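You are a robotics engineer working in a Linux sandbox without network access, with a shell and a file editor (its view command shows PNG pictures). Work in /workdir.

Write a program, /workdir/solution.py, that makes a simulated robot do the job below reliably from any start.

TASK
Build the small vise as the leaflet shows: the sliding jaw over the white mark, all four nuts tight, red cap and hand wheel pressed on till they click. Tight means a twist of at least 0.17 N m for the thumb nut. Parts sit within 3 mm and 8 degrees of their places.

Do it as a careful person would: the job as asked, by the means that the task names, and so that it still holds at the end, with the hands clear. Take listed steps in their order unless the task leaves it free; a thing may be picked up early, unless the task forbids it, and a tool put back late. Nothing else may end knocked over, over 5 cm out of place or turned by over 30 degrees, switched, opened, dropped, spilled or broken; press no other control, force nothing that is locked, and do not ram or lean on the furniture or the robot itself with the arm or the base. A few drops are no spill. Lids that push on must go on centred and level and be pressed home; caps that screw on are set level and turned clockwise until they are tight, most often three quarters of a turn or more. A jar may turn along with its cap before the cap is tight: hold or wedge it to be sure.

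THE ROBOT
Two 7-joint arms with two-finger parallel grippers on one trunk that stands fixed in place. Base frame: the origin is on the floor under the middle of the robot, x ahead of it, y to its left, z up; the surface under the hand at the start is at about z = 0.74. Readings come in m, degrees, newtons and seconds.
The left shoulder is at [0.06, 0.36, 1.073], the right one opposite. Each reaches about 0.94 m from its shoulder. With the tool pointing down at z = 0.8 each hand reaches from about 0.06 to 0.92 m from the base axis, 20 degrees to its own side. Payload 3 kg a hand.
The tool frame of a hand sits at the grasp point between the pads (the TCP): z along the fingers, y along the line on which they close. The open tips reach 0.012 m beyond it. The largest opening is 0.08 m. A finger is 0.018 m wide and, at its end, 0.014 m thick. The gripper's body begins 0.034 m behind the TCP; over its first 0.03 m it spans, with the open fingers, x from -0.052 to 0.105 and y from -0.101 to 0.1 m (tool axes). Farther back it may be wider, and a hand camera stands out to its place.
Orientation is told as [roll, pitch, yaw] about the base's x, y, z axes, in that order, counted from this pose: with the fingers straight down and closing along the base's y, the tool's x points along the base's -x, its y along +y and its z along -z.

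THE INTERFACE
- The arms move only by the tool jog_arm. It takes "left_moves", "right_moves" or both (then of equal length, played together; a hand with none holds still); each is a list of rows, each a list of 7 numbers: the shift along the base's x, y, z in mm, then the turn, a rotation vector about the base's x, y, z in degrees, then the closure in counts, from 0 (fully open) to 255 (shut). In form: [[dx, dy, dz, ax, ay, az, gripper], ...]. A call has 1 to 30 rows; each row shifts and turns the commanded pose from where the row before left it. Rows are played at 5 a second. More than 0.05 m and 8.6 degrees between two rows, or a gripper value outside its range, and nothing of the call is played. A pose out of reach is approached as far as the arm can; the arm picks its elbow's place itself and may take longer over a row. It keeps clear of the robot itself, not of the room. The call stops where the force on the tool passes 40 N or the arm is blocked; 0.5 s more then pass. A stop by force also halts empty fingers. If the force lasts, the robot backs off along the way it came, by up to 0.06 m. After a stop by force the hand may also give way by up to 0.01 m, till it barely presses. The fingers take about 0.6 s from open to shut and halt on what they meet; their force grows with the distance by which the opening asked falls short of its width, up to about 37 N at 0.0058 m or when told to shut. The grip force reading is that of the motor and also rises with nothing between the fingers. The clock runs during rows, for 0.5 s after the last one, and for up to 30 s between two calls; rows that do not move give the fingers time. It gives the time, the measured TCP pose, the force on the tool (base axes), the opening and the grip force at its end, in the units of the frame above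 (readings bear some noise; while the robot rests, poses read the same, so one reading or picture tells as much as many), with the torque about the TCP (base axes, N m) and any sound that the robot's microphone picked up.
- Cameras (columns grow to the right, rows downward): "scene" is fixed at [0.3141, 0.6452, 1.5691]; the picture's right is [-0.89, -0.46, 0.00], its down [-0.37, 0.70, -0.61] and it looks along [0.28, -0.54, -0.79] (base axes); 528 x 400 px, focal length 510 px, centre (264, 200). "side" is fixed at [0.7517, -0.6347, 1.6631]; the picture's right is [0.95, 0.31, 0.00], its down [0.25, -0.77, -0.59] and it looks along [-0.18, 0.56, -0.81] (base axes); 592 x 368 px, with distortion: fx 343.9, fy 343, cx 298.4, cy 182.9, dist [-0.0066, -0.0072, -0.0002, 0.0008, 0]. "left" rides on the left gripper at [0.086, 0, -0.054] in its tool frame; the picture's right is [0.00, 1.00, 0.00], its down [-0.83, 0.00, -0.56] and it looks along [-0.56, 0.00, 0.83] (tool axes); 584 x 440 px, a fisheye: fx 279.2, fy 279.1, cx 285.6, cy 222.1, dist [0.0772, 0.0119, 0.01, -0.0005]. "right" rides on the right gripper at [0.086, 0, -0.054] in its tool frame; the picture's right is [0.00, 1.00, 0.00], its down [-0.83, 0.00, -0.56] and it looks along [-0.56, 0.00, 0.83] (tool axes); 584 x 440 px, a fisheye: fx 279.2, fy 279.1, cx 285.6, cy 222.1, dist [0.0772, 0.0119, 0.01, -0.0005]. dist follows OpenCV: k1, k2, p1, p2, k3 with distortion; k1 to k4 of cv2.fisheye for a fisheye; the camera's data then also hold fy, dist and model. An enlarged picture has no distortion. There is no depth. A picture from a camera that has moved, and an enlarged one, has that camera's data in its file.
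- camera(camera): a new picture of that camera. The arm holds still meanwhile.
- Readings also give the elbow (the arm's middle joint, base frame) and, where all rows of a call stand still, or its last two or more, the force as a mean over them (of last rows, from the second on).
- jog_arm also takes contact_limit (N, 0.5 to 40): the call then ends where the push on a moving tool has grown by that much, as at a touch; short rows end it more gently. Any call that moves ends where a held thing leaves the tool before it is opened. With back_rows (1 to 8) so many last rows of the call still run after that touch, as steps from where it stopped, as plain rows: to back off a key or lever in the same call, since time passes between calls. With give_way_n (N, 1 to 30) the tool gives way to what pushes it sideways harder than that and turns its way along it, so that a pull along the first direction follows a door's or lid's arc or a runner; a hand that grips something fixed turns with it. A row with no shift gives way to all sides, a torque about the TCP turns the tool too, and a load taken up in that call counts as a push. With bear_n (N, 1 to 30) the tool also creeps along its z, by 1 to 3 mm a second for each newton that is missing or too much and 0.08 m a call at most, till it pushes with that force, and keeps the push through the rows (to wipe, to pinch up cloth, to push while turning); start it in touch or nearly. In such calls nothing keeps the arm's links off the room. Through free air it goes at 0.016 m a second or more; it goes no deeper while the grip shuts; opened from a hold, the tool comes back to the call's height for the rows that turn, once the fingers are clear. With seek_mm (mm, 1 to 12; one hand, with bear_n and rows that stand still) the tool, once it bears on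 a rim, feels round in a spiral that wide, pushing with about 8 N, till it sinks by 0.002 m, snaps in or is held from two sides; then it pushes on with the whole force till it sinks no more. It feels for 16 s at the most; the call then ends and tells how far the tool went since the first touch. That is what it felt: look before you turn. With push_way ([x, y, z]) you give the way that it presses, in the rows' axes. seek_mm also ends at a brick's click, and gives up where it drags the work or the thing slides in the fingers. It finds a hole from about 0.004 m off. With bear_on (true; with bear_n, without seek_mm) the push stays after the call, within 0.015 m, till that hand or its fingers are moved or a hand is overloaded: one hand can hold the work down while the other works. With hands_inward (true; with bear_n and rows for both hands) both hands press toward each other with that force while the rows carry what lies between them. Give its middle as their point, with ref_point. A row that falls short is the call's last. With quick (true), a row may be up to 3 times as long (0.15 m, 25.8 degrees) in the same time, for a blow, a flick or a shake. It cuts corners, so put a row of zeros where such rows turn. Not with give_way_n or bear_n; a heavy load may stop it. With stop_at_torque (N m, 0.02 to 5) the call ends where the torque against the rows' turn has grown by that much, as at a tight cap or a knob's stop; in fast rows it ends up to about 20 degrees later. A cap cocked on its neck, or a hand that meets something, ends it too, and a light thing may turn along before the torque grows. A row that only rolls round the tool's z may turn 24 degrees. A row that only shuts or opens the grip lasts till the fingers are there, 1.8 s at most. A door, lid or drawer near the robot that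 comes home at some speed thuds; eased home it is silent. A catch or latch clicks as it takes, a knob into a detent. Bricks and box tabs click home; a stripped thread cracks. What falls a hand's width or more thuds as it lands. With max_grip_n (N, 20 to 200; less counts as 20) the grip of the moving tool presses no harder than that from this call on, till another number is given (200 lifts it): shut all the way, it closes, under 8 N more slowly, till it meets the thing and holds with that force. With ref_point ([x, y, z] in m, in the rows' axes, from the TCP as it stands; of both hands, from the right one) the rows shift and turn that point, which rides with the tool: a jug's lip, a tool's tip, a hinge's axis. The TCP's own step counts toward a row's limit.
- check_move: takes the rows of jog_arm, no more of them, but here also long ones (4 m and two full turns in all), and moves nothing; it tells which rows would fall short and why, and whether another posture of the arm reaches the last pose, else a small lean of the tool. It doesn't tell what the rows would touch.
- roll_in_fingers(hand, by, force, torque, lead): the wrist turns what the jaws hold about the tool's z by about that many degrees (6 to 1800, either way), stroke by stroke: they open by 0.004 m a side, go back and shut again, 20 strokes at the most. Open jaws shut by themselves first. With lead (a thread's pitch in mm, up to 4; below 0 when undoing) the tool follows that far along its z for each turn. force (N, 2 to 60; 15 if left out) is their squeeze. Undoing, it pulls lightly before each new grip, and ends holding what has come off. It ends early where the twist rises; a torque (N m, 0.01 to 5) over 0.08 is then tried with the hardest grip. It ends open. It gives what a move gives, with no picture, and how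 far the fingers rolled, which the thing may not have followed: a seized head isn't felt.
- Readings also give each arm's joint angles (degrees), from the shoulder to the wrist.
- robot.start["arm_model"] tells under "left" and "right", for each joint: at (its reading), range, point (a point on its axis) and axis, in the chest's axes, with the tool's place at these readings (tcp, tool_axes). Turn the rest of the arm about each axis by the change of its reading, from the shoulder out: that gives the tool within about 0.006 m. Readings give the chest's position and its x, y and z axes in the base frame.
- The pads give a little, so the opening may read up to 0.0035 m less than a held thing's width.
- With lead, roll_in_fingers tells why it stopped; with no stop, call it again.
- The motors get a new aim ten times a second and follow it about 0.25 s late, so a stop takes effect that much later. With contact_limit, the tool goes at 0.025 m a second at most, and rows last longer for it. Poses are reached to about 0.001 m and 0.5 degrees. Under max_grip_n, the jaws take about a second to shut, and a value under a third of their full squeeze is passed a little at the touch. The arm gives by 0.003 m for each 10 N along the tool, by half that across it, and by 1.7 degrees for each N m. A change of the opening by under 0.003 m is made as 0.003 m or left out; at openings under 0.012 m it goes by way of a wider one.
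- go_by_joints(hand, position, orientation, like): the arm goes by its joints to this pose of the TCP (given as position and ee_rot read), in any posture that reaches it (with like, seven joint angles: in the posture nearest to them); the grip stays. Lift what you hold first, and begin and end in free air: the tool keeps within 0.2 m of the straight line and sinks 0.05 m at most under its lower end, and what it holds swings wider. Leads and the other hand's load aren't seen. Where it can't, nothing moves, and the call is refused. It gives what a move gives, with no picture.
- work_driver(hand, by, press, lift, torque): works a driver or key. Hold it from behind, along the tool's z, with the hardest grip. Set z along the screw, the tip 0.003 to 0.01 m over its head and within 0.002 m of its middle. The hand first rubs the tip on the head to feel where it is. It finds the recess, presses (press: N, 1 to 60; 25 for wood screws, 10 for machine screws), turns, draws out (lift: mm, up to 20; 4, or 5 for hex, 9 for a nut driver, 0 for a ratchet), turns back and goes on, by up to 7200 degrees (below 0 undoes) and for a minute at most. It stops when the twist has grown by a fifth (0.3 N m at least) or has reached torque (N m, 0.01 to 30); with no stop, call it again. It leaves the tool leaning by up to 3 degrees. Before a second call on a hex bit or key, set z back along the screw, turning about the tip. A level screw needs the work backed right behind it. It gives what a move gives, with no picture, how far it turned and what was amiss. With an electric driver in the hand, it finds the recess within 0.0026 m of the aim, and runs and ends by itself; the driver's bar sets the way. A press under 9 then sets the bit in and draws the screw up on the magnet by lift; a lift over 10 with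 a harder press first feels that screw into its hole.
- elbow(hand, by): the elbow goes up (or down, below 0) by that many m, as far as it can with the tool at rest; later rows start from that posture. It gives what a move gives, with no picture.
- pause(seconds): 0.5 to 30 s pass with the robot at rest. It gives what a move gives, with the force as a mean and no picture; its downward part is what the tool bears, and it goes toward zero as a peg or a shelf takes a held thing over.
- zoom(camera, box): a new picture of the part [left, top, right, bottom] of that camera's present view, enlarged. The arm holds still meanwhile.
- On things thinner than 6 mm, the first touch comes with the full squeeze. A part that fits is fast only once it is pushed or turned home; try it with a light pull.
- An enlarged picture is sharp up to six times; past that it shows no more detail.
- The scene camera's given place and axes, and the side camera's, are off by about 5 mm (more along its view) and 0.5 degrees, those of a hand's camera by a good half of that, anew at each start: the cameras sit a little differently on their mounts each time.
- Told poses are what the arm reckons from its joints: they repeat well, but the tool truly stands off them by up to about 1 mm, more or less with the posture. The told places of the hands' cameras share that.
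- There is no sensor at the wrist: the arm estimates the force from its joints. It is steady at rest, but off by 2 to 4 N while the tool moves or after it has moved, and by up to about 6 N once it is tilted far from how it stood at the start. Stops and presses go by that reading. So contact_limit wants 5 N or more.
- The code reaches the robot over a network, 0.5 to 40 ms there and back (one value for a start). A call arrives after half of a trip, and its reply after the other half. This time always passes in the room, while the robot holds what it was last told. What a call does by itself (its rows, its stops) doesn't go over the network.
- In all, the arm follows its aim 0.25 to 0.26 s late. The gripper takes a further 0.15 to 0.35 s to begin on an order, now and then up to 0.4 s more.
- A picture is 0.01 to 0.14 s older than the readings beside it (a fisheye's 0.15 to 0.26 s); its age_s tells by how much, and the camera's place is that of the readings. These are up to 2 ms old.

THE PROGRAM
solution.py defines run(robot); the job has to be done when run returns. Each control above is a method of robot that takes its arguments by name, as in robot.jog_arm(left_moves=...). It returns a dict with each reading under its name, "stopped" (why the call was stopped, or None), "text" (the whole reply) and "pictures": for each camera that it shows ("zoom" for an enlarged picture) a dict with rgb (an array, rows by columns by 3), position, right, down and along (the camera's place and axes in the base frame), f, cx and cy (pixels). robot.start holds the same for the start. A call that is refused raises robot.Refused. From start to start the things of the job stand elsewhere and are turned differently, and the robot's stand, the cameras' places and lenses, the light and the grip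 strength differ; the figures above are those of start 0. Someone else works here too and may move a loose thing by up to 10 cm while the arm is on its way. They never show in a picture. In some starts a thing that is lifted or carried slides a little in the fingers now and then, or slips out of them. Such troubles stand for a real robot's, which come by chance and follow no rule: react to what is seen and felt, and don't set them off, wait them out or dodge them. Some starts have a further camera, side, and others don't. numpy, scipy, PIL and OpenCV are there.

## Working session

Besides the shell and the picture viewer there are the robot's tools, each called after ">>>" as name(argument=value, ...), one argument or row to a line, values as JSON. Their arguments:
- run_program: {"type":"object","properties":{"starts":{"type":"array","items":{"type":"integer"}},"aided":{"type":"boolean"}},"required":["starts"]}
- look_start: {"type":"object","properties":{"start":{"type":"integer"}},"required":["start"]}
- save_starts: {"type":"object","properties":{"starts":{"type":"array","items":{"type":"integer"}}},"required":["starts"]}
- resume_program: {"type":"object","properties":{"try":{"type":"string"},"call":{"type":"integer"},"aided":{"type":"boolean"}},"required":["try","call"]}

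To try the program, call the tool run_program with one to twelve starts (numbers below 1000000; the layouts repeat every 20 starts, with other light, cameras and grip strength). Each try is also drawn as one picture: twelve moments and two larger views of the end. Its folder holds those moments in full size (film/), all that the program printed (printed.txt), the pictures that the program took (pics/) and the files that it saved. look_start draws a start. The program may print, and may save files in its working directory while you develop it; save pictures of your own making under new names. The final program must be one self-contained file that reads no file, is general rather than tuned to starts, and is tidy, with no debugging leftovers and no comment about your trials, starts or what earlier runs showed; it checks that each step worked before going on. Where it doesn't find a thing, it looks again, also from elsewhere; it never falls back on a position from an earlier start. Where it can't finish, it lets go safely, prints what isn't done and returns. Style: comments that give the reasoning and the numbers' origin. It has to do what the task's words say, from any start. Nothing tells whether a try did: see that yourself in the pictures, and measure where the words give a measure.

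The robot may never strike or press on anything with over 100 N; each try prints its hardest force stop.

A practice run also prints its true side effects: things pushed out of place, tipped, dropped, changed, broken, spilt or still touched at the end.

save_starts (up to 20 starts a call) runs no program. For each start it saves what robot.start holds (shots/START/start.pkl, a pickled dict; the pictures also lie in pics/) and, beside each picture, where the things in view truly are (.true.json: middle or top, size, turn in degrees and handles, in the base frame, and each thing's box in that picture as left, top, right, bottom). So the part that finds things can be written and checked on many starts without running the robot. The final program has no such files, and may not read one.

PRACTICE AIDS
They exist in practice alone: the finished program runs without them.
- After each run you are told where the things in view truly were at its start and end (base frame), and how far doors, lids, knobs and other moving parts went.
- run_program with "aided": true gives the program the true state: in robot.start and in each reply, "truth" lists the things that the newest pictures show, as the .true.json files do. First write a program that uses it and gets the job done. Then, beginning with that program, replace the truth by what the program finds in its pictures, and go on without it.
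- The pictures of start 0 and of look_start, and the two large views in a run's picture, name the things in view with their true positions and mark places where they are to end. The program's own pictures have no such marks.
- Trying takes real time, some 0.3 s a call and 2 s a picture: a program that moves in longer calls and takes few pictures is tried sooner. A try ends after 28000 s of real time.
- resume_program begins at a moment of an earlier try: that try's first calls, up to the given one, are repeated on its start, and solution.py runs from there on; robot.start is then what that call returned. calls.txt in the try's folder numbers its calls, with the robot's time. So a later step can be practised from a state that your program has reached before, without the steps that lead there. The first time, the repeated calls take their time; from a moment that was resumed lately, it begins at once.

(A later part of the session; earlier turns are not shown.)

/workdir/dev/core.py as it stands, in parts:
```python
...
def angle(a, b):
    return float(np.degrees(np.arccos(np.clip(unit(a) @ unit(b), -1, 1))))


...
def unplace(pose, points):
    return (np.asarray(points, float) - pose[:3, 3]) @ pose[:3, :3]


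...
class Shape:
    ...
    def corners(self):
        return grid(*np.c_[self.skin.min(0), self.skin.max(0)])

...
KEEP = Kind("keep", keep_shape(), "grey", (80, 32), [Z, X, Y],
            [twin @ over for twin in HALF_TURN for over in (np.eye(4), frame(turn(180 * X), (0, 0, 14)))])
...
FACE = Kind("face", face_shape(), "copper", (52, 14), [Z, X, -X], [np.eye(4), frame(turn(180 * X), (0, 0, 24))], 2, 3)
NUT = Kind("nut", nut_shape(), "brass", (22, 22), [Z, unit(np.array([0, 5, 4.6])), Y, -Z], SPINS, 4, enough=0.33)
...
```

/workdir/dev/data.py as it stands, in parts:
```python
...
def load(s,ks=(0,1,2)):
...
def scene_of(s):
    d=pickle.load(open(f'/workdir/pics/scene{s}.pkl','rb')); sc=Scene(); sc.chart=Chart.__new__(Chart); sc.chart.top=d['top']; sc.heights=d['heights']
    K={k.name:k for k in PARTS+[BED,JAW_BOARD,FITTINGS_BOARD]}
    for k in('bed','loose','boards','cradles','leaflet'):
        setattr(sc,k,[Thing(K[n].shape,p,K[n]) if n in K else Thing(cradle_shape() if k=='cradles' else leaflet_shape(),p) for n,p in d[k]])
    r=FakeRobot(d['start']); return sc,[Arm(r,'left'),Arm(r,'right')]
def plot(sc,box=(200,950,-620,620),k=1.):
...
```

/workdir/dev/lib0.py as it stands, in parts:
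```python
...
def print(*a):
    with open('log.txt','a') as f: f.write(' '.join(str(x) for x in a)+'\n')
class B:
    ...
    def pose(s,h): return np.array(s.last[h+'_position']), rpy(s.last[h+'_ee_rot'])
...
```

```bash
cd /workdir/dev && export OMP_NUM_THREADS=1 && cat > c12.py <<'E'
from data import *
ims=[]
for s,box in ((1,(450,750,-330,-30)),(8,(200,800,-500,100)),(8,(200,800,0,600)),(9,(300,750,50,500)),(10,(300,750,50,500)),(13,(350,800,-450,0))):
    sc,arms=scene_of(s); im=plot(sc,box,450/(box[1]-box[0])); cv2.putText(im,str(s),(5,20),0,.7,(255,255,255)); ims.append(cv2.resize(im,(450,450)))
    for x in sc.loose:
        if x.kind in(NUT,FACE,KEEP) and angle(x.pose[:3,2],Z)>5 or x.kind is KEEP: print(s,x.kind.name,x.middle,round(angle(x.pose[:3,2],Z)),[np.round((np.abs(unplace(b.pose,x.middle)[:2])-b.shape.corners.max(0)[:2]),1) for b in sc.boards])
cv2.imwrite('../pics/none.png',np.vstack([np.hstack(ims[:3]),np.hstack(ims[3:])]))
E
python c12.py
```

```text
1 keep [446.43 228.9  763.36] 0 [array([-29.9, -54.9]), array([377.6, -45.8])]
1 nut [ 612.24 -131.95  750.94] 47 [array([327.3, -21.5]), array([ 13.8, -44.9])]
1 nut [ 564.01 -136.34  751.65] 48 [array([332.7, -69.6]), array([ 10.3, -93.2])]
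8 nut [ 368.37 -389.57  750.55] 45 [array([-52.6,  12.5]), array([389.8, -40.1])]
8 nut [ 477.47 -558.7   748.38] 178 [array([  38.2, -115.1]), array([553.8, -93.3])]
8 keep [634.44  64.66 747.6 ] 0 [array([428.9, -49.8]), array([-76. ,  35.4])]
8 face [330.    26.69 748.75] 89 [array([356.6,  97.9]), array([-24.4,  17. ])]
8 nut [ 368.37 -389.57  750.55] 45 [array([-52.6,  12.5]), array([389.8, -40.1])]
8 nut [ 477.47 -558.7   748.38] 178 [array([  38.2, -115.1]), array([553.8, -93.3])]
8 keep [634.44  64.66 747.6 ] 0 [array([428.9, -49.8]), array([-76. ,  35.4])]
8 face [330.    26.69 748.75] 89 [array([356.6,  97.9]), array([-24.4,  17. ])]
9 nut [ 610.37 -509.74  748.27] 179 [array([ 36.7, -36.1]), array([555.5, -59. ])]
9 nut [ 542.75 -476.49  751.37] 46 [array([  12.1, -107.3]), array([ 520.5, -124.3])]
9 keep [412.24  61.83 762.75] 0 [array([335.7,  53.9]), array([-21. ,  -7.6])]
9 face [677.52 156.07 747.16] 91 [array([462.3, -52.5]), array([-108.4,   25.2])]
10 nut [ 647.8  -274.19  748.41] 179 [array([-70.9,  30. ]), array([474.1,  43.5])]
10 nut [ 604.08 -186.43  749.97] 17 [array([ 11.9, -22.5]), array([386.3,  -0.3])]
10 keep [334.67 219.58 747.61] 2 [array([387.9,  82.5]), array([-19.4,  20.1])]
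13 nut [ 437.9  -338.39  751.85] 48 [array([453.4,  54.6]), array([-33.6,  10.4])]
13 nut [ 493.78 -195.48  751.34] 48 [array([316.9, -15.4]), array([ 10.1, -35.2])]
13 keep [539.61 151.09 762.75] 0 [array([-23.2, -95.9]), array([359.1, -56.5])]
```

View /workdir/pics/none.png

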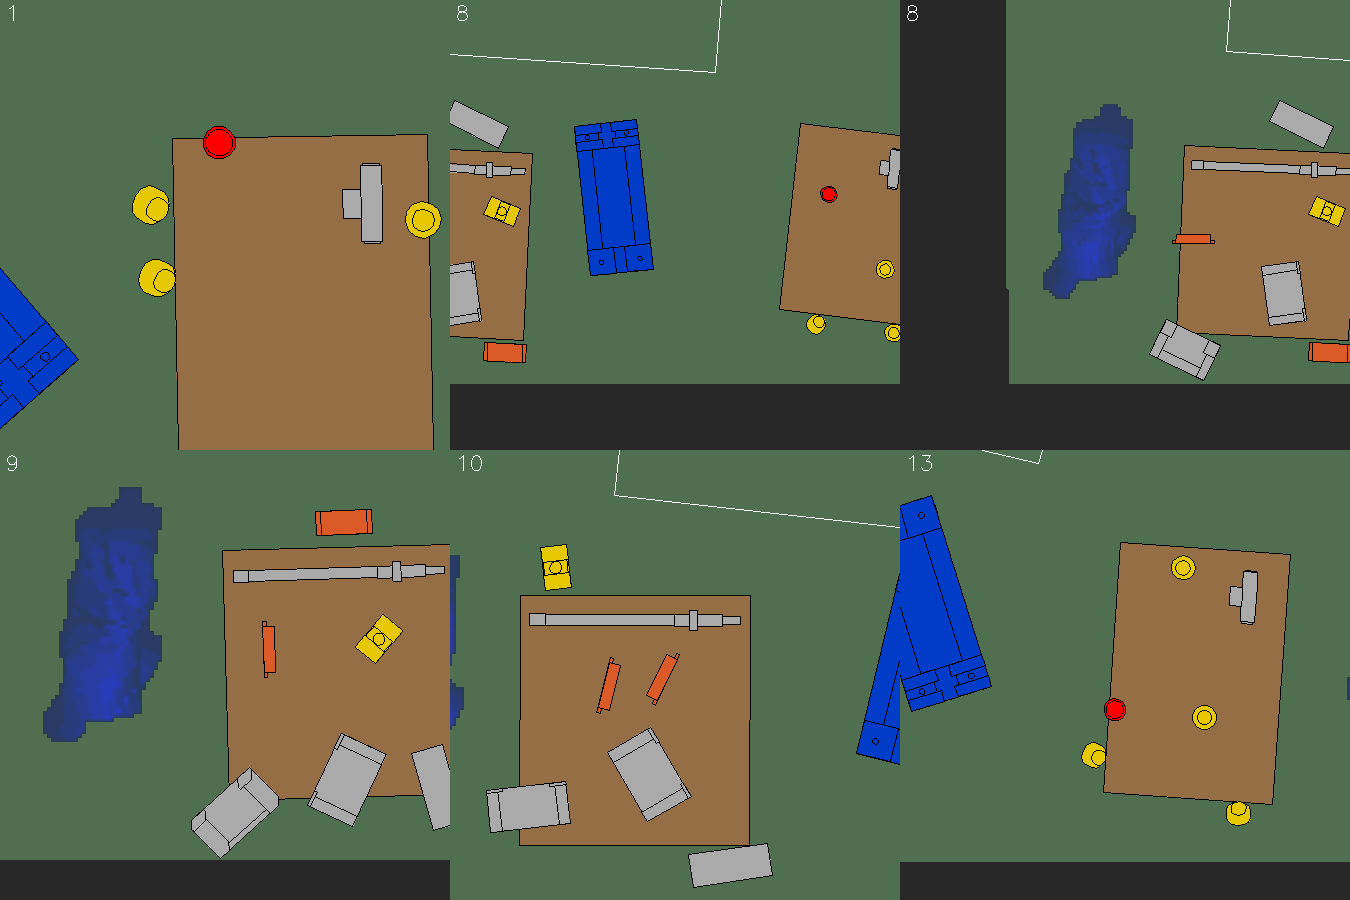

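```bash
cd /workdir && grep -h "#" runs/015_start11/log.txt | cut -c1-330 | tail -12; grep -h "#" runs/013_start11/log.txt | cut -c1-420 | tail -12; python - <<'E'
import pickle,numpy as np
for s in range(0,20,3):
    o=pickle.load(open(f'/workdir/shots/{s}/start.pkl','rb')); print(s,o['left_position'],o['right_position'],o['left_ee_rot'],o['chest position'],o['chest axes'][0])
E
```

```text
   # 50 jog_arm stopped in row 6 (left hand): the force on the tool changed by as much as was asked; the commanded pose now lies on the row's line, as far along as the tool got  
   # 52 jog_arm the left tool went since the first touch: [0.0004, 0.001, -0.0095] | stopped in row 5 (left hand): it sank and bears again, or is held from two sides; the commanded pose is now the measured one  
   # 104 pause heard: snap  
   # 22 jog_arm stopped in row 22 (left hand): the force on the tool changed by as much as was asked; the commanded pose now lies on the row's line, as far along as the tool got  
   # 53 jog_arm stopped in row 4 (right hand): the force on the tool changed by as much as was asked; the commanded pose now lies on the row's line, as far along as the tool got  
   # 58 jog_arm right hand out of reach, approached as far as the arm can: row 2 (row 2: joint 7 at its end (1 is at the shoulder); short by 0.0 m and 11.0 degrees) [25.9, -39.7, -42.7, 141.2, -26.9, 72.5, -0.6] [113.2, 66.1, -71.4, 111.2, 72.4, 66.3, 119.7]
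   # 60 roll_in_fingers fingers rolled: 880.0 | strokes: 6  
   # 61 roll_in_fingers fingers rolled: 890.0 | strokes: 6  
   # 62 roll_in_fingers fingers rolled: 370.0 | strokes: 6 | stopped: the twist at the wrist rose to the torque asked for  
   # 87 jog_arm stopped in row 4 (right hand): the force on the tool changed by as much as was asked; the commanded pose now lies on the row's line, as far along as the tool got  
   # 90 roll_in_fingers fingers rolled: 990.0 | strokes: 7  
   # 91 roll_in_fingers fingers rolled: 900.0 | strokes: 6  
   # 92 roll_in_fingers fingers rolled: 286.0 | strokes: 5 | stopped: the twist at the wrist rose to the torque asked for  
0 [0.6143, 0.2003, 1.0964] [0.4712, -0.2988, 1.0423] [0.0, 0.0, 0.0] [0.0001, 0.0, 1.0731] [1.0, 0.0004, 0.0]
3 [0.5145, 0.1725, 1.0737] [0.6298, -0.2894, 1.0025] [0.1, 0.0, -0.1] [-0.0001, -0.0, 1.0732] [1.0, 0.0, 0.0]
6 [0.5706, 0.1218, 1.0854] [0.5328, -0.3403, 1.0637] [0.1, 0.0, 0.0] [0.0001, -0.0001, 1.073] [1.0, 0.0004, 0.0]
9 [0.406, 0.0594, 1.085] [0.4851, -0.2915, 1.0029] [0.0, 0.0, -0.1] [0.0, -0.0001, 1.073] [1.0, 0.0004, 0.0]
12 [0.6835, 0.1442, 1.0452] [0.5736, -0.3297, 1.0588] [0.0, -0.1, 0.1] [-0.0, 0.0, 1.073] [1.0, 0.0004, 0.0]
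15 [0.5152, 0.2194, 1.0591] [0.5604, -0.1624, 1.0812] [-0.1, -0.1, -0.1] [-0.0001, -0.0002, 1.0729] [1.0, 0.0, 0.0]
18 [0.5542, 0.2731, 1.0162] [0.5465, -0.2598, 1.0427] [0.0, 0.0, 0.0] [-0.0, 0.0001, 1.0731] [1.0, 0.0004, 0.0]
```

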